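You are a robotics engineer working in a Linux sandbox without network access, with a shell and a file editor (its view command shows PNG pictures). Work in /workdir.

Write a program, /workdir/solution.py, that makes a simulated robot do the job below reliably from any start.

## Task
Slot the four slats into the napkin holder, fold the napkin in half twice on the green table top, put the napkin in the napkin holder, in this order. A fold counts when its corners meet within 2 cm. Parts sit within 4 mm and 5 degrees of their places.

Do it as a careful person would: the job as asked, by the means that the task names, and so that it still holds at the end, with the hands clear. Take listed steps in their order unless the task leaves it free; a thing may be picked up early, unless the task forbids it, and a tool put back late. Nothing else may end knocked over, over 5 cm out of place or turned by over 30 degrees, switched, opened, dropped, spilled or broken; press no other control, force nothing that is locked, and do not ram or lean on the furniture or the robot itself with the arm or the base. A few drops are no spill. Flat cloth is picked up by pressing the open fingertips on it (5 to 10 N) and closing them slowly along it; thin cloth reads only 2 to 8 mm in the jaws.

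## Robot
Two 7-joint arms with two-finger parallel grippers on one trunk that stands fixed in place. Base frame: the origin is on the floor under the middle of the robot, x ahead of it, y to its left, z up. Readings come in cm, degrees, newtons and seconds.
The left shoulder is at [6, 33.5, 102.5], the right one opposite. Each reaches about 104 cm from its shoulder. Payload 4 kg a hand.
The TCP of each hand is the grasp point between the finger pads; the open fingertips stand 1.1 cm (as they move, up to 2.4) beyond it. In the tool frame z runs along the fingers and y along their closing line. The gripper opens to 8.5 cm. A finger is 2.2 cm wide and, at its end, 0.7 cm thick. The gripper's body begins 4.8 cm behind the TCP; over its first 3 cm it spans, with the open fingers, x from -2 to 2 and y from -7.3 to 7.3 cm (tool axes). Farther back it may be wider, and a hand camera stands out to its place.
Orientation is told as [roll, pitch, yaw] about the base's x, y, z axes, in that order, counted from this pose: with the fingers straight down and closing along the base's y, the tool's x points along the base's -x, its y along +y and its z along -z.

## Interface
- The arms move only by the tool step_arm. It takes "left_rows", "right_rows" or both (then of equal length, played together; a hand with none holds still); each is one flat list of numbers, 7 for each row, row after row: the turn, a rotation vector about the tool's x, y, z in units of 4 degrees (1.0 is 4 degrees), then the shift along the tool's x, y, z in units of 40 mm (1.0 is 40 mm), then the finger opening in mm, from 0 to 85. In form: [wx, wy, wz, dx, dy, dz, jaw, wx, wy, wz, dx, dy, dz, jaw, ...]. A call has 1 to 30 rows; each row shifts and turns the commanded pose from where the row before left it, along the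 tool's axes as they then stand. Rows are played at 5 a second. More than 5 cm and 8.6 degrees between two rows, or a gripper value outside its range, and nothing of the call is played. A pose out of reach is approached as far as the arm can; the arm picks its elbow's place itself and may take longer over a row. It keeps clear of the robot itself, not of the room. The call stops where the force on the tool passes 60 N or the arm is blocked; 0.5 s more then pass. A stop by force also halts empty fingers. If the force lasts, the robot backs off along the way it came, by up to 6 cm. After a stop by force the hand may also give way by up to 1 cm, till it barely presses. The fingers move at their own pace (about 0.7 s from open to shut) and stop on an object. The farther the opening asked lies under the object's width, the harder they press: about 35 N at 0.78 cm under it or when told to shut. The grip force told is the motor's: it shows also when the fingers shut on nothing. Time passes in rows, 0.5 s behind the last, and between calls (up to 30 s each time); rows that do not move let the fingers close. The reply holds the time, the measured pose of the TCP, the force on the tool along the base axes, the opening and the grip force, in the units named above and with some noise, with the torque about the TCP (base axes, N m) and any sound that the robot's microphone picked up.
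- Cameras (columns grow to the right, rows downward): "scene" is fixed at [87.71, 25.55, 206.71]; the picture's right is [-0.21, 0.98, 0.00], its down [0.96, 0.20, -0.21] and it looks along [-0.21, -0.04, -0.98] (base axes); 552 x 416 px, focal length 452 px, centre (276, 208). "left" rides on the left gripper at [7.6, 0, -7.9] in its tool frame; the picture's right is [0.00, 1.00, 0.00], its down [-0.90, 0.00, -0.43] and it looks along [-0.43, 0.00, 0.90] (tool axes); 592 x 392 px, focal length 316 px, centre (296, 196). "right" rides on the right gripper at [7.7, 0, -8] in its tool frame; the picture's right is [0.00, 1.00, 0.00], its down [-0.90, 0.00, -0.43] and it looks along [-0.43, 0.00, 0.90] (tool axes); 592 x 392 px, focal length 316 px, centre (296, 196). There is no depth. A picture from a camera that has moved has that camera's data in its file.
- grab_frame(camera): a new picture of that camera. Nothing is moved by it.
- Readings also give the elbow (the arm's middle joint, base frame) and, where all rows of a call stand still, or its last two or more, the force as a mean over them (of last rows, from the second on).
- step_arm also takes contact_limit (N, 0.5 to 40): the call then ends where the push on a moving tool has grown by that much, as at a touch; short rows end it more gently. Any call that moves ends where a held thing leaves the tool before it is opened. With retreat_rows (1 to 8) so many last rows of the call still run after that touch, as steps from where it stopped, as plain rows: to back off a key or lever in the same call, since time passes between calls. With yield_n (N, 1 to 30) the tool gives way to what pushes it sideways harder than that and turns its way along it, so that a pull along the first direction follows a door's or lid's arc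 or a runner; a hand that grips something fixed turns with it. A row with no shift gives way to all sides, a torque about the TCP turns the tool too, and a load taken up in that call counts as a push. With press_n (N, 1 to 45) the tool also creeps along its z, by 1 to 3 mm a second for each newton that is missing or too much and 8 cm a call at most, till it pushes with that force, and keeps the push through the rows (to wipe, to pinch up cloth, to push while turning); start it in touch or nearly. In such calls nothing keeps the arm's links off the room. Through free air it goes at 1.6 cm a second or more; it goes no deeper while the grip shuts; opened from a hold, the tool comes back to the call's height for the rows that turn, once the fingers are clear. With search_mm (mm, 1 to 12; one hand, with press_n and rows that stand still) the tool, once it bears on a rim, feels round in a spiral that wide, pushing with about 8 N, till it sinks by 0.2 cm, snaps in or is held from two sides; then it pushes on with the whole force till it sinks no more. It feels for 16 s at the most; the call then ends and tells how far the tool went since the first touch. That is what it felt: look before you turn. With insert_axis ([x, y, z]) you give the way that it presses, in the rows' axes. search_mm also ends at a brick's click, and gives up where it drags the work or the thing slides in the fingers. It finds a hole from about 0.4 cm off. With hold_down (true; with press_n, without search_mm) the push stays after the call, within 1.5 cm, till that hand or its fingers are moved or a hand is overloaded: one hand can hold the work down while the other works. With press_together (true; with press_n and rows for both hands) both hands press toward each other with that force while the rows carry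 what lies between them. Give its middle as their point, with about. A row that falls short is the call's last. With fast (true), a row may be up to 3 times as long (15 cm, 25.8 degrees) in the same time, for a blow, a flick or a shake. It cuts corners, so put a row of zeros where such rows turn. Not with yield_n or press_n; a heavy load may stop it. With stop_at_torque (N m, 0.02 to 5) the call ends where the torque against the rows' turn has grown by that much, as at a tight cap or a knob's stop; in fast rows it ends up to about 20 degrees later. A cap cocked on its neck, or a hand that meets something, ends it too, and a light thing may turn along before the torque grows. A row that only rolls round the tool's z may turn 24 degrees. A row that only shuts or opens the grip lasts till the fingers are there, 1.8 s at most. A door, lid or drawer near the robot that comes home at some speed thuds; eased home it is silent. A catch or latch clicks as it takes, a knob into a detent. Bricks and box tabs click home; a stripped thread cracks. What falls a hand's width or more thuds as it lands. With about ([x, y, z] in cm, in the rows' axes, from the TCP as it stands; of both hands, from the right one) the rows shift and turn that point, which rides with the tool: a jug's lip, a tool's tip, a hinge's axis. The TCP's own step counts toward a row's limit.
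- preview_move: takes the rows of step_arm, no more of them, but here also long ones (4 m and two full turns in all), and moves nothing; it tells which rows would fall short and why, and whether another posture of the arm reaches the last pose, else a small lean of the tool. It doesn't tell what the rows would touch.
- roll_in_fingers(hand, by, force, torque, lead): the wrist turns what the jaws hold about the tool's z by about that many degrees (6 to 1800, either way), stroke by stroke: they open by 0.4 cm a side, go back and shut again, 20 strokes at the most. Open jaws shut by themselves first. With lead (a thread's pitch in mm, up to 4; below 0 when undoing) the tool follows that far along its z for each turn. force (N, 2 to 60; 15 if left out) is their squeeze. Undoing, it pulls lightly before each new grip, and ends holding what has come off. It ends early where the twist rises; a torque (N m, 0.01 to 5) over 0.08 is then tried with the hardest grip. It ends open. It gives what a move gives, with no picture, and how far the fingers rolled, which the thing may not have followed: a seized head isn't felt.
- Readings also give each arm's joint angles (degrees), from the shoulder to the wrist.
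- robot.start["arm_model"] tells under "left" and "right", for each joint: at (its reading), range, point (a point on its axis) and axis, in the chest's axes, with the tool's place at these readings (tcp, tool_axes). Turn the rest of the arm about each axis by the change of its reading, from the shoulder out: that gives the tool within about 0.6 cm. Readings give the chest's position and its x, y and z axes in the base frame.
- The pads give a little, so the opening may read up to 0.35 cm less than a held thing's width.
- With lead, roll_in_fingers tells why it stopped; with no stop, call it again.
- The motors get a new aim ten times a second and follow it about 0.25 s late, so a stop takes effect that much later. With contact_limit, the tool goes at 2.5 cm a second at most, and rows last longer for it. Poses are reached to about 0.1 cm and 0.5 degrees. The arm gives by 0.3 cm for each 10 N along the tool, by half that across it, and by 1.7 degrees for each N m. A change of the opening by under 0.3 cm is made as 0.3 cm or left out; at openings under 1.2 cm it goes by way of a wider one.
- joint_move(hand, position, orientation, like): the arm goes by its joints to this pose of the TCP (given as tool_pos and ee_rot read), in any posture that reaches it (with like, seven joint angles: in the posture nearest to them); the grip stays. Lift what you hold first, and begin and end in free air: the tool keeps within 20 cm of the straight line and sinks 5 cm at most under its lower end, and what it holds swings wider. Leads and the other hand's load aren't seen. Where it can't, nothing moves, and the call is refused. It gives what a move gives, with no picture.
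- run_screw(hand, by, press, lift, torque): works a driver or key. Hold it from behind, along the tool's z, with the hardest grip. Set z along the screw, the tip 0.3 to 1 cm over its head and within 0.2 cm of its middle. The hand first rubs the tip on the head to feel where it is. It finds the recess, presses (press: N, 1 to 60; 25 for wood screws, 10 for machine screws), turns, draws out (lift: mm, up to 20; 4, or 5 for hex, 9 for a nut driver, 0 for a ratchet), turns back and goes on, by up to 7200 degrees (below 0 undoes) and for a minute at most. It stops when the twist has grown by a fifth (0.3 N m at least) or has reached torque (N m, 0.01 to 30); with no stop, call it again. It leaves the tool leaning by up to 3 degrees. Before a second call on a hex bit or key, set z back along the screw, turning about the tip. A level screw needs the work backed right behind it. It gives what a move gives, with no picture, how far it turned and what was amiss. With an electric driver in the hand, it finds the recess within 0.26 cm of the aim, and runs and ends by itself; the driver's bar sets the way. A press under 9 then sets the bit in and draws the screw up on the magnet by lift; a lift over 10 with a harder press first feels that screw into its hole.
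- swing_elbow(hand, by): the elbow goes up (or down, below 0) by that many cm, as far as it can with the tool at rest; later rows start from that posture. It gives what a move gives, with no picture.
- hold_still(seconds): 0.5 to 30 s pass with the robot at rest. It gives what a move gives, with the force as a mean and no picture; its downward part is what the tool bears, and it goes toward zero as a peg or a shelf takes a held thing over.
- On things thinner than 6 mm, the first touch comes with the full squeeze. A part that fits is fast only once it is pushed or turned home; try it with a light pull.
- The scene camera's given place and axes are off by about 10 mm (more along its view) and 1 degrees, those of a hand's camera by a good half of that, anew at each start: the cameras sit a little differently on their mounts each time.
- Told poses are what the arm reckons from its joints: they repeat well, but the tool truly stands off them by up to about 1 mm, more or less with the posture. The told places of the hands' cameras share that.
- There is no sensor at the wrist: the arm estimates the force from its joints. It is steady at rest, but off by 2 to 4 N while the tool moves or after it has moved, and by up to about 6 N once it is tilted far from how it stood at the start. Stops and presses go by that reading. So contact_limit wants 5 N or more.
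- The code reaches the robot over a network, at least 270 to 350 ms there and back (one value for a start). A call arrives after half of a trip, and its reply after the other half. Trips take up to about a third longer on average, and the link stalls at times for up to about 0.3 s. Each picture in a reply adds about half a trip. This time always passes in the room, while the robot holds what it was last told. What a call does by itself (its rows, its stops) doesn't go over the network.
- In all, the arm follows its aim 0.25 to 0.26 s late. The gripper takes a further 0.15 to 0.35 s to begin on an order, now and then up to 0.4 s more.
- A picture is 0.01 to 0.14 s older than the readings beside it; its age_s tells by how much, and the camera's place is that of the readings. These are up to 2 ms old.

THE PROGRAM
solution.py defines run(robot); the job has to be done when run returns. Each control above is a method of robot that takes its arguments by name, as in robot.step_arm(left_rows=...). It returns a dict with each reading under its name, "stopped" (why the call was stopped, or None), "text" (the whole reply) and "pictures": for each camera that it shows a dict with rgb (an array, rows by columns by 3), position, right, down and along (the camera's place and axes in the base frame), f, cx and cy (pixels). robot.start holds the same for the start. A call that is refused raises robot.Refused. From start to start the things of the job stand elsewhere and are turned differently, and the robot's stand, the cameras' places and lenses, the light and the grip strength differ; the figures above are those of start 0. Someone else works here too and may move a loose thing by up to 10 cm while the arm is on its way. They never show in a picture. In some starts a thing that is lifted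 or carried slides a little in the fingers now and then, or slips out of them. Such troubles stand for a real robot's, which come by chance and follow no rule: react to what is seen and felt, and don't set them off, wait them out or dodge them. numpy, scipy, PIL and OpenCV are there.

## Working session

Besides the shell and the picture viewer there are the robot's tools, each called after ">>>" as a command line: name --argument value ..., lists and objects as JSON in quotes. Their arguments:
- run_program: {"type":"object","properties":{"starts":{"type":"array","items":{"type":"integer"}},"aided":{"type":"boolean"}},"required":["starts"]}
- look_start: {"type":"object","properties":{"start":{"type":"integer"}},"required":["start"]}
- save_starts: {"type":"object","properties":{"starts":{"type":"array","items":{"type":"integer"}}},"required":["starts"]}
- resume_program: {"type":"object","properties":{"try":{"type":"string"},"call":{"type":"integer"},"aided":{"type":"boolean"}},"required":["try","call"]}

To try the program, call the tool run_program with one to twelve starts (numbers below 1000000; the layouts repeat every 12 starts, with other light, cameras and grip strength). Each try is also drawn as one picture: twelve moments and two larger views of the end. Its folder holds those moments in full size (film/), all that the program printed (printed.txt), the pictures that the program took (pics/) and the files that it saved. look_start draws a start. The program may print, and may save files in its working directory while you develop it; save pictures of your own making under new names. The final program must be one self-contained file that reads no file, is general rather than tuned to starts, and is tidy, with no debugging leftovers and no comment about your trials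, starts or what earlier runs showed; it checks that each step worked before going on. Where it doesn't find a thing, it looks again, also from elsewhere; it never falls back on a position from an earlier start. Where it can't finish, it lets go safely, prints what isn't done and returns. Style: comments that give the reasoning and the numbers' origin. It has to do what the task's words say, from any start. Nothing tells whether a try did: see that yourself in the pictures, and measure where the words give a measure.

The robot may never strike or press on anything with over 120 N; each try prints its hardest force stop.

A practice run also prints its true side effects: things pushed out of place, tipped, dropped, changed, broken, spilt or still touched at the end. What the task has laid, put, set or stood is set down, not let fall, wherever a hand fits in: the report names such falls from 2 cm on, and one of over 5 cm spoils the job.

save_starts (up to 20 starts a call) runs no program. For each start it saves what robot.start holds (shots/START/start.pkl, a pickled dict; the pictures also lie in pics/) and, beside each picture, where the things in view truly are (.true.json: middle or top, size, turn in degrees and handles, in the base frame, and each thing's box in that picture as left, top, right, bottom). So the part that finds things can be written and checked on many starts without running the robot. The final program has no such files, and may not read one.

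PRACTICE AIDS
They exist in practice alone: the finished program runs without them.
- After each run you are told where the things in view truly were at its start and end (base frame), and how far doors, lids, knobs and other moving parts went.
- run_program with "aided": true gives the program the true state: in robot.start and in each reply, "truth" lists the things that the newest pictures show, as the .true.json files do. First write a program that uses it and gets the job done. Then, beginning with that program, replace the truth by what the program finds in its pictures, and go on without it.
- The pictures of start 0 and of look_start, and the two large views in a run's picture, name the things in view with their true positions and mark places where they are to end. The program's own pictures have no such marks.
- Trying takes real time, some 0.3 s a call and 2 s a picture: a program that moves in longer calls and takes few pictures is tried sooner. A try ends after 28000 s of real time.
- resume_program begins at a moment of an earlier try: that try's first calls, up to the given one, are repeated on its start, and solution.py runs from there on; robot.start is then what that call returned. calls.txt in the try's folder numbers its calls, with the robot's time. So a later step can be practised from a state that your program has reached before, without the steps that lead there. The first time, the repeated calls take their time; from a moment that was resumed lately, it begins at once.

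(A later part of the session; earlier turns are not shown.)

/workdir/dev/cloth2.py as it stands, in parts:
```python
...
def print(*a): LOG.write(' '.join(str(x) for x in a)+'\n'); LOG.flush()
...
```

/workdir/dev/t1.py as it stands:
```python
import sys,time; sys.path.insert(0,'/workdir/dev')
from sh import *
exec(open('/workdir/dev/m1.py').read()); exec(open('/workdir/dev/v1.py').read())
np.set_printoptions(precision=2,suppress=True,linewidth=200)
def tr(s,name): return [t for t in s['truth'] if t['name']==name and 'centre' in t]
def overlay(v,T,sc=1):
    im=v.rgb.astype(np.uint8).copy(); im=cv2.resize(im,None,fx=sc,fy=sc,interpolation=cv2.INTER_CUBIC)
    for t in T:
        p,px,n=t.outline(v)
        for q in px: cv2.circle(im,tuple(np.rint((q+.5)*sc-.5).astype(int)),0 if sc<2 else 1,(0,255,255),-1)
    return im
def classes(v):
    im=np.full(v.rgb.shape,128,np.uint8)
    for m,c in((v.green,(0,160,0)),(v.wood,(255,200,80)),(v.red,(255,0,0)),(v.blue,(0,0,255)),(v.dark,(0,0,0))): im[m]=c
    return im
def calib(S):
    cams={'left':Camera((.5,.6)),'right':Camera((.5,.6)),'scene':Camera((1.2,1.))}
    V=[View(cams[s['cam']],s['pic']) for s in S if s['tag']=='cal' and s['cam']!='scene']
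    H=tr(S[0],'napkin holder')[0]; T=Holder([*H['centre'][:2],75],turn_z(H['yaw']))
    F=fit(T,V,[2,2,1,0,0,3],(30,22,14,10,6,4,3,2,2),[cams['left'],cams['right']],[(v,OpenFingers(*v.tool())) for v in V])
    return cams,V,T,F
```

```bash
cd /workdir; cat src/d_slats.py
```

```text
# ---------------------------------------------------------------- slats

class Grip:
    """The tool's pose in the frame of a slat."""

    def __init__(self, place, axes):
        self.place, self.axes = np.array(place, float), axes

    @classmethod
    def by_faces(cls, tilt):
        """From the top edge, the fingers leaning along the slat. They go as deep as the links behind the pads, which
        flare 3.2 cm from the tips, allow between slats. The place along the slat leaves its far end 0.7 cm inside the
        picture, whose border is 6.4 degrees ahead of the fingers; near 32 degrees that is the slat's middle."""
        c, s = math.cos(math.radians(tilt)), math.sin(math.radians(tilt))
        height = 2.42 * c + 1.1 * s - (3.2 * c - 0.25 * s)
        axes = join_axes(0, tilt)
        camera = axes @ CAMERA_PLACE
        sight = camera[0] + (camera[2] + height) * math.tan(math.radians(tilt + 5))
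        return cls([max(-4.0, 9.65 + 0.7 - sight), 0.0, 2.0 + height], axes)

    @classmethod
    def by_edges(cls, tilt):
        """For a slat that lies on its face: near one end, leaving the middle to the other hand, with the fingertips
        0.2 cm above the underside so as not to catch what it lies on."""
        axes = turn_by([-90, 0, 0]) @ join_axes(0, tilt)
        lowest = axes @ [-1.1 * (tilt > 0), 0, tip_reach(4.0)]
        return cls(np.array([5.5, -0.45 + 0.2, 0.0]) - lowest * [0.5, 1, 0], axes)

    @classmethod
    def between(cls, tool, slat):
        return cls(slat.local(tool[0]), slat.axes.T @ tool[1])

    def tool(self, slat, *opening):
        return (slat.world(self.place), slat.axes @ self.axes, *opening)

    def slat(self, tool):
        axes = tool[1] @ self.axes.T
        return Slat(tool[0] - axes @ self.place, axes)


def raised(slat, by, direction=UP):
    return Slat(slat.place + direction * by, slat.axes)


class Slatting:
    """Brings the slats into the holder, one at a time, each time starting from what is seen."""
    TILTS = sorted(range(8, 54, 2), key=lambda tilt: abs(tilt - 31))
    CARRY = 7.0  # of the slat's lowest corner over the table: 2 cm clear of seated slats, and a short fall if it slips

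    def __init__(self, bench):
        self.bench, self.arms = bench, bench.arms
        self.grips = {}  # how each hand last took a slat

    def run(self):
        bench, hand = self.bench, None
        for _ in range(24):
            try:
                view = bench.inspect_holder(hand)
                if len(bench.seated) == 4:
                    return
                hand = self.next_slat(view)
            except Mishap:
                hand = None
                self.let_go()
        raise GiveUp("not all four slats are in the holder")

    # -- finding

    def loose_spots(self, views):
        """Places with red that is not a seated slat, those nearest the holder first, as they may be in the way."""
        bench = self.bench
        cells, seated = bench.table_cells(2.0, 1.0), [bench.holder.slot(k) for k in bench.seated]
        red = np.any([v.shows(grow(grow(v.red & ~grow(v.cover(seated), 3), -1), 1), cells) for v in views], axis=0)
        spots = [rectangle(cells[patch & red])[0] for patch in patches(grow(red, 5), 1) if (patch & red).sum() > 20]
        return sorted(spots, key=lambda spot: apart(spot, bench.holder.place))

    def next_slat(self, holder_view):
        bench = self.bench
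        spots = self.loose_spots([holder_view, bench.look("scene")])
        for attempt in range(3):
            for spot in spots:
                hand = bench.nearer_hand(spot)
                outward = azimuth_of(spot - self.arms.shoulder[hand])
                slants = [unit(outward + turn + 25 * attempt)[:2] * lean for turn, lean in ((65, 38), (-65, 38), (0, 0))]
                views = [bench.look_at(hand, spot, 31, slant) for slant in slants]
                slats = find_slats(views, spot, bench.level, [bench.holder.slot(k) for k in bench.seated])
                if slats:
                    return self.handle(slats)
            # An arm may have hidden them, or they were moved meanwhile.
            bench.rest(*HANDS)
            spots = self.loose_spots([bench.look("scene")])
        raise GiveUp("a slat is missing")

    # -- planning

    def reaches(self, hand, grip, slat, back=UP, spare=0.8):
        return all(self.arms.margin(hand, *grip.tool(raised(slat, by, back))) > spare for by in (0, 6.5))

    def clearance(self, points, others):
        return min(points[:, 2].min() - self.bench.level, *(thing.distance(points).min() for thing in others))

    def room_for(self, grip, slat, opening, back, others):
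        """Whether the open hand can come in along `back`, and the slat be lifted, without touching anything."""
        place, axes = grip.tool(slat)
        points = place + gripper_points(opening) @ axes.T
        return (all(self.clearance(points + back * by, others) > 0.12 for by in (0, 1.5, 3, 5))
                and all(self.clearance(raised(slat, by).world(Slat.body), others) > -0.35 for by in (1, 2)))

    def slots_for(self, hand, grip):
        """The empty sides, each with its direction, in which this hand can seat a slat held that way."""
        bench = self.bench
        return [(k, way) for k in range(4) for way in (1, -1) if k not in bench.seated
                and self.reaches(hand, grip, bench.holder.slot(k).flipped(way, 1))
                and self.reaches(hand, grip, raised(bench.holder.slot(k).flipped(way, 1).moved([0, 0, 0, 0, -7, 0]), 3), 0 * UP)]

    def direct(self, hand, slat, others):
        """A grip on the slat, and a side that the same hand reaches with it."""
        for tilt, way in itertools.product(self.TILTS, (1, -1)):
            grip, source = Grip.by_faces(tilt), slat.flipped(way, 1)
            if self.reaches(hand, grip, source, source.axes[:, 2]):
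                sides = self.slots_for(hand, grip)
                if sides and self.room_for(grip, source, 2.0, source.axes[:, 2], others):
                    return grip, source, sides[0]
        return None

    def free_places(self):
        """Upright poses on clear table, well inside its edges, those nearest the holder first."""
        bench = self.bench
        cells, scene = bench.table_cells(1.0), bench.look("scene")
        taken = scene.shows(grow(grow(scene.wood | scene.red, -1), 1), cells) & (bench.inside_rim(cells) > 2)
        taken = np.vstack([cells[taken][::3], bench.holder.world(np.mgrid[-12:13:2, -12:13:2, 0:1].reshape(3, -1).T)])
        middles = bench.table_cells(2.0, -13.0, 4.0).reshape(-1, 3)
        for middle in sorted(middles, key=lambda p: apart(p, bench.holder.place))[:90]:
            for turn in range(0, 360, 30):
                slat = Slat(middle, turn_z(turn))
                if slat.distance(taken).min() > 7 and bench.inside_rim(slat.world(CUBE * Slat.boxes[0, 1])).min() > 6:
                    yield slat

    def stand_for(self, hand, grip, places):
        """Where this hand can stand the slat so that a hand can take it on to an empty side."""
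        useful = [(h, Grip.by_faces(t)) for h in HANDS for t in self.TILTS[::2] if self.slots_for(h, Grip.by_faces(t))]
        for place in places:
            if self.reaches(hand, grip, place) and any(
                    self.reaches(h, g, place.flipped(way, 1)) for h, g in useful for way in (1, -1)):
                return place
        return None

    def handle(self, slats):
        """Takes one of the slats a step on: into a side, to where the other hand reaches it, or back on its edge."""
        bench = self.bench
        slats = [s.flipped(1, 1 if s.axes[2, 2] > 0 else -1) for s in slats]
        # Whatever lies on top goes first; of a row, the one that is nearest the robot.
        slats.sort(key=lambda s: (-round(s.place[2] - bench.level - 2.6), s.place[0]))
        jobs = [(s, [bench.holder] + [o for o in slats if o is not s]) for s in slats]
        on_edge = [job for job in jobs if job[0].axes[2, 2] > 0.75]
        for (slat, others), hand in itertools.product(on_edge, HANDS):
            plan = self.direct(hand, slat, others)
            if plan:
                grip = self.take(hand, *plan[:2], 2.0)
                self.seat(hand, grip, *plan[2])
                return hand
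        places = list(self.free_places())
        for (slat, others), hand, tilt, way in itertools.product(on_edge, HANDS, self.TILTS, (1, -1)):
            grip, source = Grip.by_faces(tilt), slat.flipped(way, 1)
            if self.reaches(hand, grip, source) and self.room_for(grip, source, 2.0, source.axes[:, 2], others):
                place = self.stand_for(hand, grip, places)
                if place:
                    self.stand(hand, self.take(hand, grip, source, 2.0), place)
                    return None
        for slat, others in jobs:
            plan = self.edge_grip(slat, others)
            if plan:
                return self.turn_up(*plan, places)
        self.shift(*jobs[0])
        return None

    def edge_grip(self, slat, others):
        if abs(slat.axes[2, 1]) < 0.55:
            return None
        for tilt, opening, way, hand in itertools.product((0, 10, 20, 30), (5.6, 4.7), (1, -1), HANDS):
            grip, source = Grip.by_edges(tilt), slat.flipped(way, way if slat.axes[2, 1] > 0 else -way)
            if self.reaches(hand, grip, source) and self.room_for(grip, source, opening, source.axes[:, 1], others):
                return hand, grip, source, opening
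        return None

    # -- doing

    def close_on(self, hand, grip, slat, opening, freedom):
        """Comes over the slat, measures it once more from there, and grips it. Returns the grip as it came out."""
        bench, arms = self.bench, self.arms
        back = slat.axes[:, 1 if opening > 3 else 2]
        bench.go({hand: [grip.tool(raised(slat, 6.5, back), 6.5)]})
        view = bench.look(hand)
        slat = fit(slat, [view], freedom, (10, 6, 4, 3, 2))
        if slat.support[0] < 0.4 or filled_share(slat, [view]) < 0.85:
            raise Mishap("the slat is no longer where it was")
        bench.go({hand: [grip.tool(raised(slat, by, back), opening) for by in (6.0, 4.0, 3.7, 3.7)]})
        if not arms.move(hand, grip.tool(slat, opening), step=0.8, contact_limit=9):
            raise Mishap("the fingers met something")
        thickness = 4.0 if opening > 3 else 0.9
        arms.grip([hand], thickness + 0.4, 0, 0)
        if not thickness - 0.45 < arms.width(hand) < thickness + 0.3:
            raise Mishap("the slat is not in the fingers")
        # The pads centre the slat and turn it square to themselves; along them it stays as it lay.
        found = Grip.between(arms.pose(hand), slat)
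        closing = np.abs(grip.axes[:, 1]).round()
        turn = Rotation.from_matrix(found.axes @ grip.axes.T).as_rotvec(degrees=True)
        self.grips[hand] = Grip(found.place * (1 - closing), turn_by(turn * closing) @ grip.axes)
        return self.grips[hand]

    def take(self, hand, grip, slat, opening):
        bench = self.bench
        bench.rest(OTHER[hand])
        if self.arms.pose(hand)[0][2] < bench.level + 13:
            bench.rise(hand, 6)
        grip = self.close_on(hand, grip, slat, opening, [0.4, 0.2, 0.15, 1, 1, 1])
        bench.rise(hand, max(3.5, bench.level + self.CARRY - slat.lowest()))
        self.check_held(hand)
        return grip

    def check_held(self, hand):
        if self.arms.width(hand) < 0.45:
            raise Mishap("the slat slipped out")

    def carry(self, hand, grip, goal):
        """Over everything on the table, and bowed away from its near edge, beyond which a slat could not be saved."""
        bench, arms = self.bench, self.arms
        start, end, way = arms.pose(hand), grip.tool(goal), []
        count = int(max(apart(start[0], end[0]) / 3.6, abs(arms.angles(hand, *start) - arms.angles(hand, *end)).sum() / 7)) + 2
        for share in np.linspace(0, 1, count + 1)[1:-1]:
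            place, axes = arms.between(hand, start, end, share)
            bow = min(1.0, 4 * share, 4 - 4 * share) * max(0.0, 14 - bench.inside_rim(place))
            place = place + bench.table.axes[:, 0] * bow * min(1.0, apart(start[0], end[0]) / 30)
            place = place + UP * max(0.0, bench.level + self.CARRY - grip.slat((place, axes)).lowest())
            inward = unit(azimuth_of(arms.shoulder[hand] - place))
            way.append((place + inward * max(0.0, arms.posture(hand, place, axes)[0] - 72.6), axes))
        whole = arms.follow({hand: way + [end]}, 4.6)
        self.check_held(hand)
        if not whole:
            raise Mishap("the slat could not be carried there")

    def seat(self, hand, grip, side, way):
        """The slots taper by 2 mm on each side, but lengthwise there is 1 mm of play and no lead-in. So the near end
        goes in first, 3 mm short of its post; it is slid up to the post, which puts the far end right, and the far end
        is then lowered."""
        bench, arms = self.bench, self.arms
        self.carry(hand, grip, raised(bench.holder.slot(side).flipped(way, 1), bench.level + self.CARRY - bench.holder.place[2]))
        view = bench.look(hand)
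        self.check_held(hand)
        expected = grip.slat(view.tool())
        held = fit(expected, [view], [0.4, 0.1, 0.3, 0, 1, 0.3], (14, 9, 5, 3, 2))
        hidden = grow(view.cover([held]) | view.dark, 1)
        holder = fit(bench.holder, [view], [0.12, 0.12, 0, 0, 0, 0.15], (4, 3, 2), hidden=hidden)
        if holder.support[0] < 0.35:
            raise Mishap("the holder is no longer where it was")
        if held.support[0] < 0.4 or np.linalg.norm(held.place - expected.place) > 1.0:
            raise Mishap("the slat has slid in the fingers")
        seen, slot = Grip.between(view.tool(), held), holder.slot(side).flipped(way, 1)

        def pose(short, height, pitch):
            """The near lower corner so far from the slot's end and above its floor."""
            axes = slot.axes @ turn_by([0, -pitch, 0])
            corner = slot.world([short - Holder.SLOT_END, 0, height - 2.0])
            return seen.tool(Slat(corner + axes @ [9.65, 0, 2.0], axes))

        bench.go({hand: [pose(0.4, 5.0, 7), pose(0.4, 4.0, 7)]}, 1.5)
        # The end's face leans over the post by 1.1 cm x tan(pitch); 1 mm more makes sure of the touch.
        way_in = [pose(0.4, 2.1, 7)] * 2 + [pose(0.02 * pitch - 0.1, 2.1, pitch) for pitch in (7, 7, 5.5, 4, 2.5, 1, 0)]
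        arms.move(hand, *way_in, pose(0.0, -0.5, 0), step=0.45, contact_limit=9)
        self.check_held(hand)
        if arms.pose(hand)[0][2] - pose(0, 0, 0)[0][2] > 1.0:
            raise Mishap("the slat does not go in")
        self.release(hand)

    def release(self, hand):
        self.arms.grip([hand], *(self.arms.width(hand) + more for more in (0.6, 1.5, 1.5)))
        self.bench.rise(hand, 4)
        self.bench.rise(hand, 6, 6.0)

    def stand(self, hand, grip, place):
        self.carry(hand, grip, raised(place, self.CARRY))
        self.arms.move(hand, grip.tool(raised(place, 2.2)), step=2.0)
        # A push levels a slat that has turned in the fingers.
        self.arms.move(hand, grip.tool(raised(place, -0.4)), step=0.45, contact_limit=8)
        self.release(hand)

    def turn_up(self, hand, grip, slat, opening, places):
        """A slat that lies on its face is lifted by its edges and rolled by 45 degrees; the other hand, leaning 45
        degrees the other way, takes it by its faces."""
        bench, arms, taker = self.bench, self.arms, OTHER[hand]
        grips = sorted((Grip.by_faces(t) for t in self.TILTS if t > 22), key=lambda g: not self.slots_for(taker, g))
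        # Both arms reach best midway between the shoulders; 12 cm up, the leaning hands clear a filled holder.
        middle = (arms.shoulder["left"] + arms.shoulder["right"]) / 2
        meetings = sorted(bench.table_cells(12.0, -15.0, 3.0).reshape(-1, 3), key=lambda p: apart(p, middle + [62, 12, 0]))
        for second, meeting, turn in itertools.product(grips, meetings[:40], (0, 15, -15)):
            offered = Slat(meeting, turn_z(turn) @ turn_by([90 - 45 * SIDE[hand], 0, 0]))
            taken = offered.flipped(1, SIDE[hand])
            if (self.reaches(hand, grip, offered, offered.axes[:, 1], 2.5)
                    and self.reaches(taker, second, taken, 2 * taken.axes[:, 2], 2.5)):
                break
        else:
            raise GiveUp("there is no room to turn a slat upright")
        grip = self.take(hand, grip, slat, opening)
        self.carry(hand, grip, offered)
        taken = grip.slat(arms.pose(hand)).flipped(1, SIDE[hand])
        bench.go({taker: [second.tool(raised(taken, 13, taken.axes[:, 2]), 6.5)]})
        self.check_held(hand)
        second = self.close_on(taker, second, taken, 2.6, [0.5, 0.5, 0.1, 1, 0.5, 5])
        place, axes = arms.pose(hand)
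        arms.grip([hand], 4.8, 5.8, 5.8)
        bench.go({hand: [(place + offered.axes[:, 1] * by, axes) for by in (2.5, 6.5)]}, 2.0)
        bench.rest(hand)
        sides = self.slots_for(taker, second)
        if sides:
            self.seat(taker, second, *sides[0])
            return taker
        self.stand(taker, second, self.stand_for(taker, second, places) or places[0])
        return None

    def shift(self, slat, others):
        """Where no finger fits beside the slat, a fingertip pressed on it draws it to where one does."""
        bench, arms = self.bench, self.arms
        hand = bench.nearer_hand(slat.place)
        shifts = [unit(a) * d for d in (2.5, 5) for a in range(0, 360, 30)]
        room = [self.clearance(slat.world(Slat.body) + s + 0.3 * UP, others) + bool(self.edge_grip(raised(slat, 1, s), others))
                for s in shifts]
        shift, top = shifts[int(np.argmax(room))], slat.world(Slat.body)[np.abs(Slat.body[:, 0]) < 1]
        top = top[top[:, 2] > top[:, 2].max() - 0.3].mean(0) + 0.2 * UP
        outward = azimuth_of(top - arms.shoulder[hand])
        for tilt in range(0, 50, 5):
            axes = join_axes(outward, *unit(outward)[:2] * tilt)
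            place = top - axes[:, 2] * tip_reach(0) + UP * 1.1 * abs(axes[2, 0])
            if min(arms.margin(hand, place + p, axes) for p in (shift, 8 * UP)) > 1:
                break
        bench.rest(OTHER[hand])
        bench.go({hand: [(place + 8 * UP, axes, 0), (place + 1.5 * UP, axes, 0)]})
        arms.move(hand, (place - 0.8 * UP, axes), step=0.45, contact_limit=6)
        arms.move(hand, (arms.pose(hand)[0] + shift, axes), step=0.5, press_n=5)
        bench.rise(hand, 10)

    def let_go(self):
        """After a mishap: the hands come up, and a slat still held is set down on clear table."""
        bench, arms = self.bench, self.arms
        for hand in HANDS:
            height = arms.pose(hand)[0][2] - bench.level
            if height < 11:
                bench.rise(hand, 12 - height, 0 if arms.holds(hand) else max(arms.jaw[hand], 1.6))
        for hand in sorted(HANDS, key=arms.holds):
            for _ in range(3):
                try:
                    if arms.holds(hand):
                        self.set_down(hand)
                    bench.rest(hand)
                    break
                except Mishap:
                    bench.rise(hand, bench.level + 24 - arms.pose(hand)[0][2])
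                    arms.reset_posture(hand)
            if arms.holds(hand):
                raise GiveUp("a slat cannot be set down")

    def set_down(self, hand):
        grip, places = self.grips[hand], list(self.free_places())
        if self.arms.width(hand) > 3:
            places = [Slat(p.place - 1.55 * UP, p.axes @ turn_by([90, 0, 0])) for p in places]
        now = grip.slat(self.arms.pose(hand)).axes[:, 0]
        places.sort(key=lambda p: p.axes[:, 0] @ now < 0.4)
        place = next((p for p in places if self.reaches(hand, grip, p)), None)
        if not place:
            raise Mishap("there is no room to set a slat down")
        self.stand(hand, grip, place)
```

```bash
cd /workdir; ls runs | tail -20; cat dev/cs.py dev/f2.py dev/tr.py dev/lg.sh; python dev/cs.py '026*' | cut -c1-220
```

```text
022_start12
022_start13
022_start14
023_start14
023_start15
023_start16
023_start17
023_start20
024_start12
024_start13
024_start19
024_start21
025_start12
025_start13
025_start19
025_start21
026_start12
026_start13
026_start19
026_start21
"""cloth summary: cs.py runglob"""
import sys,glob,re,json,itertools,numpy as np
for d in sorted(glob.glob(f'/workdir/runs/{sys.argv[1]}')):
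    print('==',d.split('/')[-1]); N=None; want=False; last=None
    for l in open(d+'/log.txt'):
        n=l.split()[0] if l.strip() else ''
        m=re.search(r'N(\[\[.*?\]\]) top([\d.]+)',l)
        if m: N=np.array(json.loads(m[1])); top=m[2]
        if re.search(r'!!|Error|variant|##(?!.*changed by)',l): print(' ',re.sub(r' +',' ',l.strip() if '##' not in l else n+' '+l[l.index('##'):].strip())[:170])
        if re.search(r'> (fold|slide|put_away)',l): want=re.search(r'> (\w+)',l)[1]
        if ' corner ' in l:
            e=re.findall(r'\[[^\]]*\]',l); h=l.split()[3]; low=N[N[:,2]<76.5]
            if len(e)>1:
                c=np.array(json.loads(e[1])); near=low[np.linalg.norm(low[:,:2]-c[:2],axis=1)<5]
                print('   ',n,h,'seen-exp',(c-json.loads(e[0]))[:2].round(1),'true-seen',(near-c)[:,:2].round(1).tolist())
            else: print('   ',n,h,'NOT SEEN')
        if want and ('< survey' in l or '< inspect_holder' in l and want=='put_away'):
            P=[(i,j) for i,j in itertools.combinations(range(4),2) if np.linalg.norm(N[i]-N[j])<7]
            s=re.search(r's\[.*f[\d.]+',l)
            if len(P)==6: g='max %.1f '%max(np.linalg.norm(N[i]-N[j]) for i,j in P)+str((N-N.mean(0)).round(1)[:,:2].tolist()).replace(' ','')
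            else: g=' '.join(str((N[i]-N[j])[:2].round(1).tolist()).replace(' ','') for i,j in P)
            if want!='slide' or P or float(top)>74.5: print('  ',n,want,g,'top',top,s[0] if s else '')
            want=False
import cv2,numpy as np,glob,sys,re
# f2.py runglob nth-fold : pictures of one fold
rows=[]
for d in sorted(glob.glob(f'/workdir/runs/{sys.argv[1]}')):
    fs=[f for f in sorted(glob.glob(d+'/pics/*.png'),key=lambda f:int(f.split('/')[-1].split('_')[0])) if not f.split('/')[-1].startswith('000')]
    L=open(d+'/log.txt').read().split('\n'); k=-1; start=[]
    for l in L:
        if re.search(r' pic ',l): k+=1
        if re.search(r'> (fold|put_away)',l): start.append(k+1)
    s=start[int(sys.argv[2])]; sel=[int(x) for x in sys.argv[3].split(',')]; a=[]
    for i in sel:
        im=cv2.imread(fs[min(s+i,len(fs)-1)])
        a.append(cv2.resize(im,(320,212),interpolation=cv2.INTER_AREA))
    rows.append(np.hstack(a))
cv2.imwrite('/workdir/z.png',np.clip(np.vstack(rows)*1.2,0,255).astype(np.uint8))
import sys,glob,re,json,numpy as np
f=lambda a:'('+','.join('%+.1f'%x for x in a)+')'
rows=[]
for d in sorted(glob.glob(f'/workdir/runs/{sys.argv[1]}')):
    N=None; T=None
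    for l in open(d+'/log.txt'):
        m=re.search(r'N(\[\[.*?\]\]) top',l)
        if m: N=np.array(json.loads(m[1]))
        if ' TRY ' in l: T={'v':' '.join(l.split()[3:]),'n':l.split()[0]}
        m=re.search(r' (corner|again) (\w+) (\[.*?\]) (\[.*?\]|False)',l)
        if m and T is not None:
            T[m[1]+m[2][0]]=(np.array(json.loads(m[4]))-json.loads(m[3]))[:2] if m[4]!='False' else [9,9]; T['N'+m[1]]=N
            if m[1]+m[2]=='againright':
                A,B=T['Ncorner'],T['Nagain']
                rows.append(f"{T['v']} s{d[-2:]} n{T['n']:>3} land l{f(T['cornerl'])} r{f(T['cornerr'])} 0-3 {f(B[0]-B[3])} drag {f((B-A)[[0,3],:2].mean(0))} seen l{f(T['againl'])} r{f(T['againr'])} 2-3 {f((B[2]-B[3])[:2])}")
print('\n'.join(sorted(rows)))
#!/bin/bash
# lg.sh RUN from to [width] [exclude]
awk -v a=$2 -v b=$3 '$1>=a && $1<=b' /workdir/runs/$1/log.txt | grep -v -E "${5:-pic |fit S.*s\[0.0\]}" | sed -E 's/ sNone//g; s/ +/ /g; s/## stopped in row ([0-9]+) \([a-z]+ hand\): the force on the tool changed.*/TOUCH\1/; s/ cpu0\..//' | cut -c1-${4:-170}
== 026_start12
  31 71.9 variant 0 {K:0}
    59 left seen-exp [0.1 0.1] true-seen [[0.0, 0.0]]
    61 right seen-exp [-0.4 -0.1] true-seen [[0.0, -0.2]]
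   69 fold [0.0,0.1] [0.5,0.6] top 75.7 s[17.3,33.3] t-0.5 f0.93
   78 slide [0.1,0.0] [0.5,-0.5] top 75.7 s[33.2,17.1] t-0.9 f0.92
   87 slide [0.1,0.0] [0.5,-0.5] top 75.7 s[33.3,17.1] t2.0 f0.92
    102 left seen-exp [-1.4  0.3] true-seen [[0.4, 0.5], [-0.5, -0.9]]
    104 right seen-exp [0.5 0.2] true-seen []
    118 left seen-exp [0.2 1.3] true-seen [[-0.0, -0.2], [-0.5, -1.4]]
    120 right seen-exp [0.6 0.7] true-seen []
    134 left seen-exp [-0.   0.8] true-seen [[-0.1, -0.1], [-0.3, -1.4]]
    136 right seen-exp [1.2 0.2] true-seen []
    150 left seen-exp [0. 1.] true-seen [[-0.0, -0.1], [-0.1, -1.4]]
    152 right seen-exp [0.8 0.6] true-seen []
    166 left seen-exp [-0.5  0.7] true-seen [[-0.0, -0.2], [-0.1, -1.5]]
    168 right seen-exp [0.8 0.1] true-seen []
    182 left seen-exp [0.1 1.3] true-seen [[-0.0, -0.2], [-0.1, -1.5]]
    184 right seen-exp [0.8 0.9] true-seen []
   203 slide max 1.7 [[-0.1,0.2],[0.2,0.3],[0.1,0.6],[-0.1,-1.1]] top 76.3 s[16.6,17.5] t-0.6 f0.91
   223 put_away max 1.5 [[-0.3,0.2],[0.0,0.1],[-0.1,0.6],[0.3,-0.8]] top 77.3 
== 026_start13
  30 71.9 variant 1 {K:2}
    58 left seen-exp [-0.9 -0.4] true-seen [[0.1, -0.0]]
    60 right seen-exp [-0.7 -1. ] true-seen [[0.1, 0.0]]
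   68 fold [-0.3,-0.1] [0.8,0.4] top 75.7 s[17.3,33.3] t-0.2 f0.92
   77 slide [0.0,0.2] [0.3,-0.8] top 75.7 s[33.0,16.9] t-0.1 f0.92
   86 slide [-0.1,0.2] [0.3,-0.8] top 75.7 s[33.2,17.0] t1.0 f0.92
   95 slide [-0.1,0.2] [0.2,-0.8] top 75.7 s[33.1,17.0] t1.8 f0.91
    110 left seen-exp [-0.2 -1.4] true-seen [[0.8, 1.3], [-0.9, -1.7]]
    112 right seen-exp [2.9 1.8] true-seen []
    126 left seen-exp [ 0.7 -0.8] true-seen [[0.0, -0.1], [-1.0, -3.2]]
    128 right seen-exp [ 4.5 -0.9] true-seen []
    142 left seen-exp [ 0.3 -2.2] true-seen [[0.8, 1.5], [-0.7, -1.6]]
    144 right seen-exp [3.4 0.5] true-seen []
    158 left seen-exp [ 0.6 -0.9] true-seen [[0.0, -0.0], [-0.9, -2.8]]
    160 right seen-exp [ 2.8 -0.4] true-seen []
    174 left seen-exp [ 0.5 -0.6] true-seen [[0.0, -0.1], [-1.3, -3.1]]
    176 right seen-exp [ 2.5 -0.5] true-seen []
    190 left seen-exp [ 1.  -1.2] true-seen [[-0.0, -0.2], [-0.7, -2.6]]
    192 right seen-exp [ 3.2 -1.1] true-seen []
   211 slide max 2.5 [[1.3,0.8],[-0.6,0.4],[-0.8,0.4],[0.2,-1.5]] top 76.0 s[16.7,17.0] t-4.6 f0.92
   230 put_away max 2.4 [[0.1,0.7],[-0.5,-0.1],[-0.9,0.4],[1.1,-0.9]] top 78.5 
== 026_start19
  31 70.2 variant 7 {K:4}
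    59 left seen-exp [-0.1  0.3] true-seen [[0.1, 0.3]]
    61 right seen-exp [-0.4  0. ] true-seen [[0.1, -0.0]]
   69 fold [0.3,-0.3] [0.1,0.8] top 75.7 s[17.1,33.1] t-0.1 f0.93
   78 slide [-0.2,-0.3] [0.7,-0.1] top 75.6 s[32.8,17.0] t0.4 f0.92
   87 slide [-0.2,-0.3] [0.7,0.0] top 75.6 s[33.0,17.1] t0.3 f0.92
    102 left seen-exp [-0.2 -0.8] true-seen [[0.3, 0.6], [-0.3, 0.3]]
    104 right seen-exp [ 0.4 -0.1] true-seen []
    118 left seen-exp [-0.4 -0.4] true-seen [[0.3, 0.7], [-0.3, -0.1]]
    120 right seen-exp [-0.2  0.3] true-seen []
    134 left seen-exp [ 0.3 -0.4] true-seen [[-0.3, 0.6], [-1.0, -0.3]]
    136 right seen-exp [ 0.5 -0.2] true-seen []
    150 left seen-exp [-0.6 -0.4] true-seen [[0.3, 0.6], [-0.4, -0.4]]
    152 right seen-exp [-0.1  0.2] true-seen []
    166 left seen-exp [-0.6 -0.5] true-seen [[0.0, 0.2], [-0.2, -0.7]]
    168 right seen-exp [ 0.8 -0.6] true-seen []
    182 left seen-exp [-0.7  0.1] true-seen [[0.1, 0.2], [-0.0, -0.7]]
    184 right seen-exp [0. 0.] true-seen []
   203 slide max 1.2 [[-0.2,0.4],[0.4,0.0],[-0.2,0.1],[-0.2,-0.5]] top 76.6 s[16.4,16.9] t-1.2 f0.92
   222 put_away max 2.1 [[-0.9,0.3],[1.2,0.1],[0.3,0.2],[-0.5,-0.5]] top 77.8 
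== 026_start21
  31 72.8 variant 9 {K:1}
    59 left seen-exp [0.  0.4] true-seen [[0.1, 0.1]]
    61 right seen-exp [0.  0.2] true-seen [[-0.1, -0.4]]
   69 fold [0.7,0.5] [0.1,0.9] top 75.7 s[17.2,33.2] t-0.2 f0.92
   78 slide [0.5,-0.7] [0.8,-0.1] top 75.7 s[33.0,16.9] t-0.5 f0.92
   87 slide [0.6,-0.7] [0.8,-0.1] top 75.7 s[33.1,17.1] t1.1 f0.91
    102 left seen-exp [-0.9 -1.9] true-seen [[0.8, 0.6], [-0.9, -0.7]]
    104 right seen-exp [ 1.5 -1.7] true-seen []
    118 left seen-exp [-0.7 -2.6] true-seen [[0.2, 0.5], [-0.9, -0.3]]
    120 right seen-exp [ 2.9 -1.5] true-seen []
    134 left seen-exp [ 0.2 -2.6] true-seen [[0.1, 0.6], [-0.5, -0.7]]
    136 right seen-exp [ 3.1 -2.1] true-seen []
    150 left seen-exp [ 0.1 -2.4] true-seen [[-0.5, 0.0], [-1.0, -1.4]]
    152 right seen-exp [ 2.9 -2.1] true-seen []
    166 left seen-exp [ 0.6 -2.5] true-seen [[-0.5, 0.0], [-0.8, -1.3]]
    168 right seen-exp [ 3.1 -2.4] true-seen []
    182 left seen-exp [-0.6 -2.3] true-seen [[-0.5, 0.2], [-0.8, -1.4]]
    184 right seen-exp [ 2.5 -2.1] true-seen []
   203 slide max 1.7 [[-0.3,0.8],[0.6,-0.0],[0.1,0.0],[-0.3,-0.8]] top 76.4 s[16.4,16.8] t-0.5 f0.92
   222 put_away [-2.5,-5.6] [0.3,-0.1] [0.8,0.9] [0.5,1.0] top 78.0 
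```

```bash
cd /workdir; for f in cloth1 cloth2 c3 c4 e9 e10 e11 e12 e13 e14; do echo "== $f"; head -c 700 dev/$f.py | head -12; done | cut -c1-170
```

```text
== cloth1
def unit(a): return np.array([math.cos(math.radians(a)),math.sin(math.radians(a)),0])
def tipoff(R,W):
    return R@np.array([-1.1*min(1,max(-1,R[2,0]/.1)),0,tip_reach(W)])
def need_tilt(b,h,pts,head,lo=0,lim=71.5):
    for tilt in range(lo,62):
        R=aim(head,tilt)
        if all(np.linalg.norm(np.array(g)-tipoff(R,0)-R[:,2]*31-b.arm[h].shoulder)<lim for g in pts): return tilt
    print('unreachable',h,pts,head); return 55
def pinch(b,h,g,R,W,F=8):
    off=tipoff(R,W); g=np.array([g[0],g[1],74.1])
    b.play({h:b.rows(h,[(g-off+[0,0,2],R,W*10)])+[]})
    b.go(h,g-off+[0,0,0.3],R,W*10,step=1)
== cloth2
LOG=open('log.txt','w')
def print(*a): LOG.write(' '.join(str(x) for x in a)+'\n'); LOG.flush()
LAY={(66.6,-10.3):0,(68.3,-7.4):1,(67.8,-7.4):2,(73.1,-8.2):3,(71.3,-13.0):4,(64.1,-9.2):5,(70.8,-8.5):6,(74.6,-11.8):7,(66.6,-6.0):8,(72.5,-11.8):9,(71.2,-7.2):10,(69.6,
H2=('left','right')
class Pair:
    "two pinches as one rigid frame"
    def __init__(s,b,G,R):
        s.b=b; s.c=(G['left']+G['right'])/2; s.c[2]=74.1
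        s.arm={h:(G[h]-s.c)*[1,1,0] for h in H2}; s.R=dict(R)
    def way(s,keys):
        "keys: (centre, turn, lean vector deg)"
        out={h:[] for h in H2}
== c3
def lin(a,b,n): return [np.array(a,float)+(np.array(b,float)-np.array(a,float))*t for t in np.linspace(0,1,n+1)[1:]]
def pinch(b,G,R,W,F=8):
    b.follow({h:[(G[h]-tip_offset(R[h],W)+[0,0,2],R[h],W)] for h in G},3)
    b.follow({h:[(G[h]-tip_offset(R[h],W)+[0,0,.25],R[h],W)] for h in G},1)
    b.grip(G,*[W]*5,press_n=F); show(b,'pressed',G)
    b.grip(G,*np.linspace(W,0,int(W/.6)+1)[1:],0,0,press_n=F); show(b,'closed',G)
    p={h:b.pose(h) for h in G}
    b.follow({h:[(p[h][0]+[0,0,1.2],p[h][1])] for h in G},.4)
class Pair:
    def __init__(s,b,G,R):
        s.b=b; s.c=(G['left']+G['right'])/2; s.arm={h:G[h]-s.c for h in HANDS}; s.R=dict(R)
    def poses(s,k):
== c4
UP=np.array([0,0,1.0]); TABLE=74.0
def nrm(v): v=np.array(v,float); v[2]=0; return v/np.linalg.norm(v)
def tip_pose(tip,axes,jaw=0.0):
    "tip: xy of fingertips' middle, z of their lowest edge"
    drop=1.1*abs(axes[2,0])+(jaw/2+.7)*abs(axes[2,1])
    return np.asarray(tip,float)+UP*drop-axes[:,2]*tip_reach(jaw),axes
def easy(b,h,tip,head,least=0,jaw=0.0,want=1.5):
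    d=nrm(np.asarray(tip)-b.shoulder[h]); best=None
    if np.ndim(least)==0: least=[least,0]
    for t in sorted(np.arange(-30,62,1.0),key=abs):
        p=tip_pose(tip,join_axes([head,least[0]+t*d[0],least[1]+t*d[1]]),jaw); m=b.margin(h,*p)
        if m>=want: return (*p,jaw)
== e9
UP=np.array([0,0,1.0])
def nrm(v): v=np.array(v,float); v[2]=0; return v/np.linalg.norm(v)
def pinch(b,G,R,W,F=8):
    b.follow({h:[(G[h]-tip_offset(R[h],W)+[0,0,2],R[h],W)] for h in G},3)
    b.follow({h:[(G[h]-tip_offset(R[h],W)+[0,0,.25],R[h],W)] for h in G},1)
    b.grip(G,*[W]*5,press_n=F); show(b,'pressed',G)
    b.grip(G,*np.linspace(W,0,int(W/.6)+1)[1:],0,0,press_n=F); show(b,'closed',G)
    p={h:b.pose(h) for h in G}
    b.follow({h:[(p[h][0]+[0,0,1.2],p[h][1])] for h in G},.4)
def go(b,R,paths,step=4):
    ways={h:[(np.array(p)-tip_offset(R[h]),R[h]) for p in paths[h]] for h in paths}
    t=b.reading['time']; ok=b.follow(ways,step)
== e10
def fold_under(b,A,B,u,H,W,e,s,rel,over,bulge,tag,mid,u1,least,full=32.3):
    "mid: where the middle of the free edges shall lie, u1: inward there"
    v=nrm(A-B); A=A.copy();B=B.copy();A[2]=B[2]=74.1
    G={'left':A+u*e-v*s,'right':B+u*e+v*s}
    if least['right']:
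        pinch(b,{'right':G['right']},H,W); grab(b,'right')
        go(b,{'right':[easy(b,'right',G['right']+UP*1.2,H['right'],least['right'])]})
        pinch(b,{'left':G['left']},H,W); grab(b,'left')
    else: pinch(b,G,H,W); grab(b,'left');grab(b,'right')
    L=full-e-W/2; span=np.linalg.norm(G['left']-G['right'])-.3; c=(G['left']+G['right'])/2
    turn=wrap(azimuth_of(u1)-azimuth_of(u)); SG={'left':.5,'right':-.5}
    def way== e11
SG={'left':.5,'right':-.5}
def spread(b,u,F,W):
    b.grip(HANDS,0,0,0,0,press_n=F); show(b,'press')
    pp={h:b.pose(h) for h in HANDS}
    b.follow({h:[(pp[h][0]-u*w/2,pp[h][1],w) for w in list(np.arange(1.3,W,.55))+[W,W]] for h in HANDS},press_n=F); show(b,'spread')
    pp={h:b.pose(h) for h in HANDS}
    b.follow({h:[(pp[h][0]+UP*2,pp[h][1]),(pp[h][0]-pp[h][1][:,2]*12,pp[h][1],5)] for h in HANDS},2)
def take(b,G,H,W,least):
    if least['right']:
        pinch(b,{'right':G['right']},H,W)
        go(b,{'right':[easy(b,'right',G['right']+UP*1.2,H['right'],least['right'])]})
        pinch(b,{'left':G['left']},H,W)
== e12
SG={'left':.5,'right':-.5}
def spread(b,u,F,W):
    b.grip(HANDS,0,0,0,0,press_n=F); show(b,'press')
    pp={h:b.pose(h) for h in HANDS}
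    b.follow({h:[(pp[h][0]-u*w/2,pp[h][1],w) for w in list(np.arange(1.3,W,.55))+[W,W]] for h in HANDS},press_n=F); show(b,'spread')
    pp={h:b.pose(h) for h in HANDS}
    b.follow({h:[(pp[h][0]+UP*2,pp[h][1]),(pp[h][0]-pp[h][1][:,2]*12,pp[h][1],5)] for h in HANDS},2)
def take(b,G,H,W,least):
    if least['right']:
        pinch(b,{'right':G['right']},H,W)
        go(b,{'right':[easy(b,'right',G['right']+UP*1.2,H['right'],least['right'])]})
        pinch(b,{'left':G['left']},H,W)
== e13
SG={'left':.5,'right':-.5}
X=np.array([1.,0,0]); Y=np.array([0,1.,0])
def spread(b,u,F,W):
    b.grip(HANDS,0,0,0,0,press_n=F); show(b,'press')
    pp={h:b.pose(h) for h in HANDS}
    b.follow({h:[(pp[h][0]-u*w/2,pp[h][1],w) for w in list(np.arange(1.3,W,.55))+[W,W]] for h in HANDS},press_n=F); show(b,'spread')
    away(b)
def away(b):
    pp={h:b.pose(h) for h in HANDS}
    b.follow({h:[(pp[h][0]+UP*2,pp[h][1]),(pp[h][0]+UP*3-pp[h][1][:,2]*9,pp[h][1],5)] for h in HANDS},2)
def sweep(b,pins,u,H,W,F,tilt=None,still=True):
    G={h:np.array([*(pins[h]-u*W/2)[:2],74.0]) for h in pins}
== e14
X=np.array([1.,0,0]); Y=np.array([0,1.,0]); RIM=50.3
def rim_axes(head,t,s):
    "closing line in the x-z plane, raised by t; s: fingers point toward +y"
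    return turn_by([0,-t,0])@turn_by([s,0,0])@aim(head)
def run(robot):
    b=Arms(robot)
    Hd=thing(robot.start,'napkin holder')[0]
    L=LAY[tuple(Hd['centre'][:2])]
    C=np.array(thing(robot.start,'napkin')[0]['own_corners']); c=C.mean(0)
    def corner(sx,sy): return C[np.argmax((C-c)@[sx,sy,0])]
    E={'left':corner(-1,1)-Y*1.6,'right':corner(-1,-1)+Y*1.6}
    H={'left':-90,'right':90}
```

```bash
cd /workdir; python dev/f2.py '026*' 1 1,2,3,4,5; python -c "
import cv2; print(cv2.imread('/workdir/z.png').shape)"; ls runs/026_start13 runs/026_start13/film | head -30
```

```text
(848, 1600, 3)
runs/026_start13:
calls.txt
film
film.png
log.txt
pics
printed.txt
rec.pkl
solution.py

runs/026_start13/film:
00_0s.png
01_35s.png
02_59s.png
03_79s.png
04_98s.png
05_136s.png
06_167s.png
07_214s.png
08_269s.png
09_372s.png
10_414s.png
11_477s.png
```

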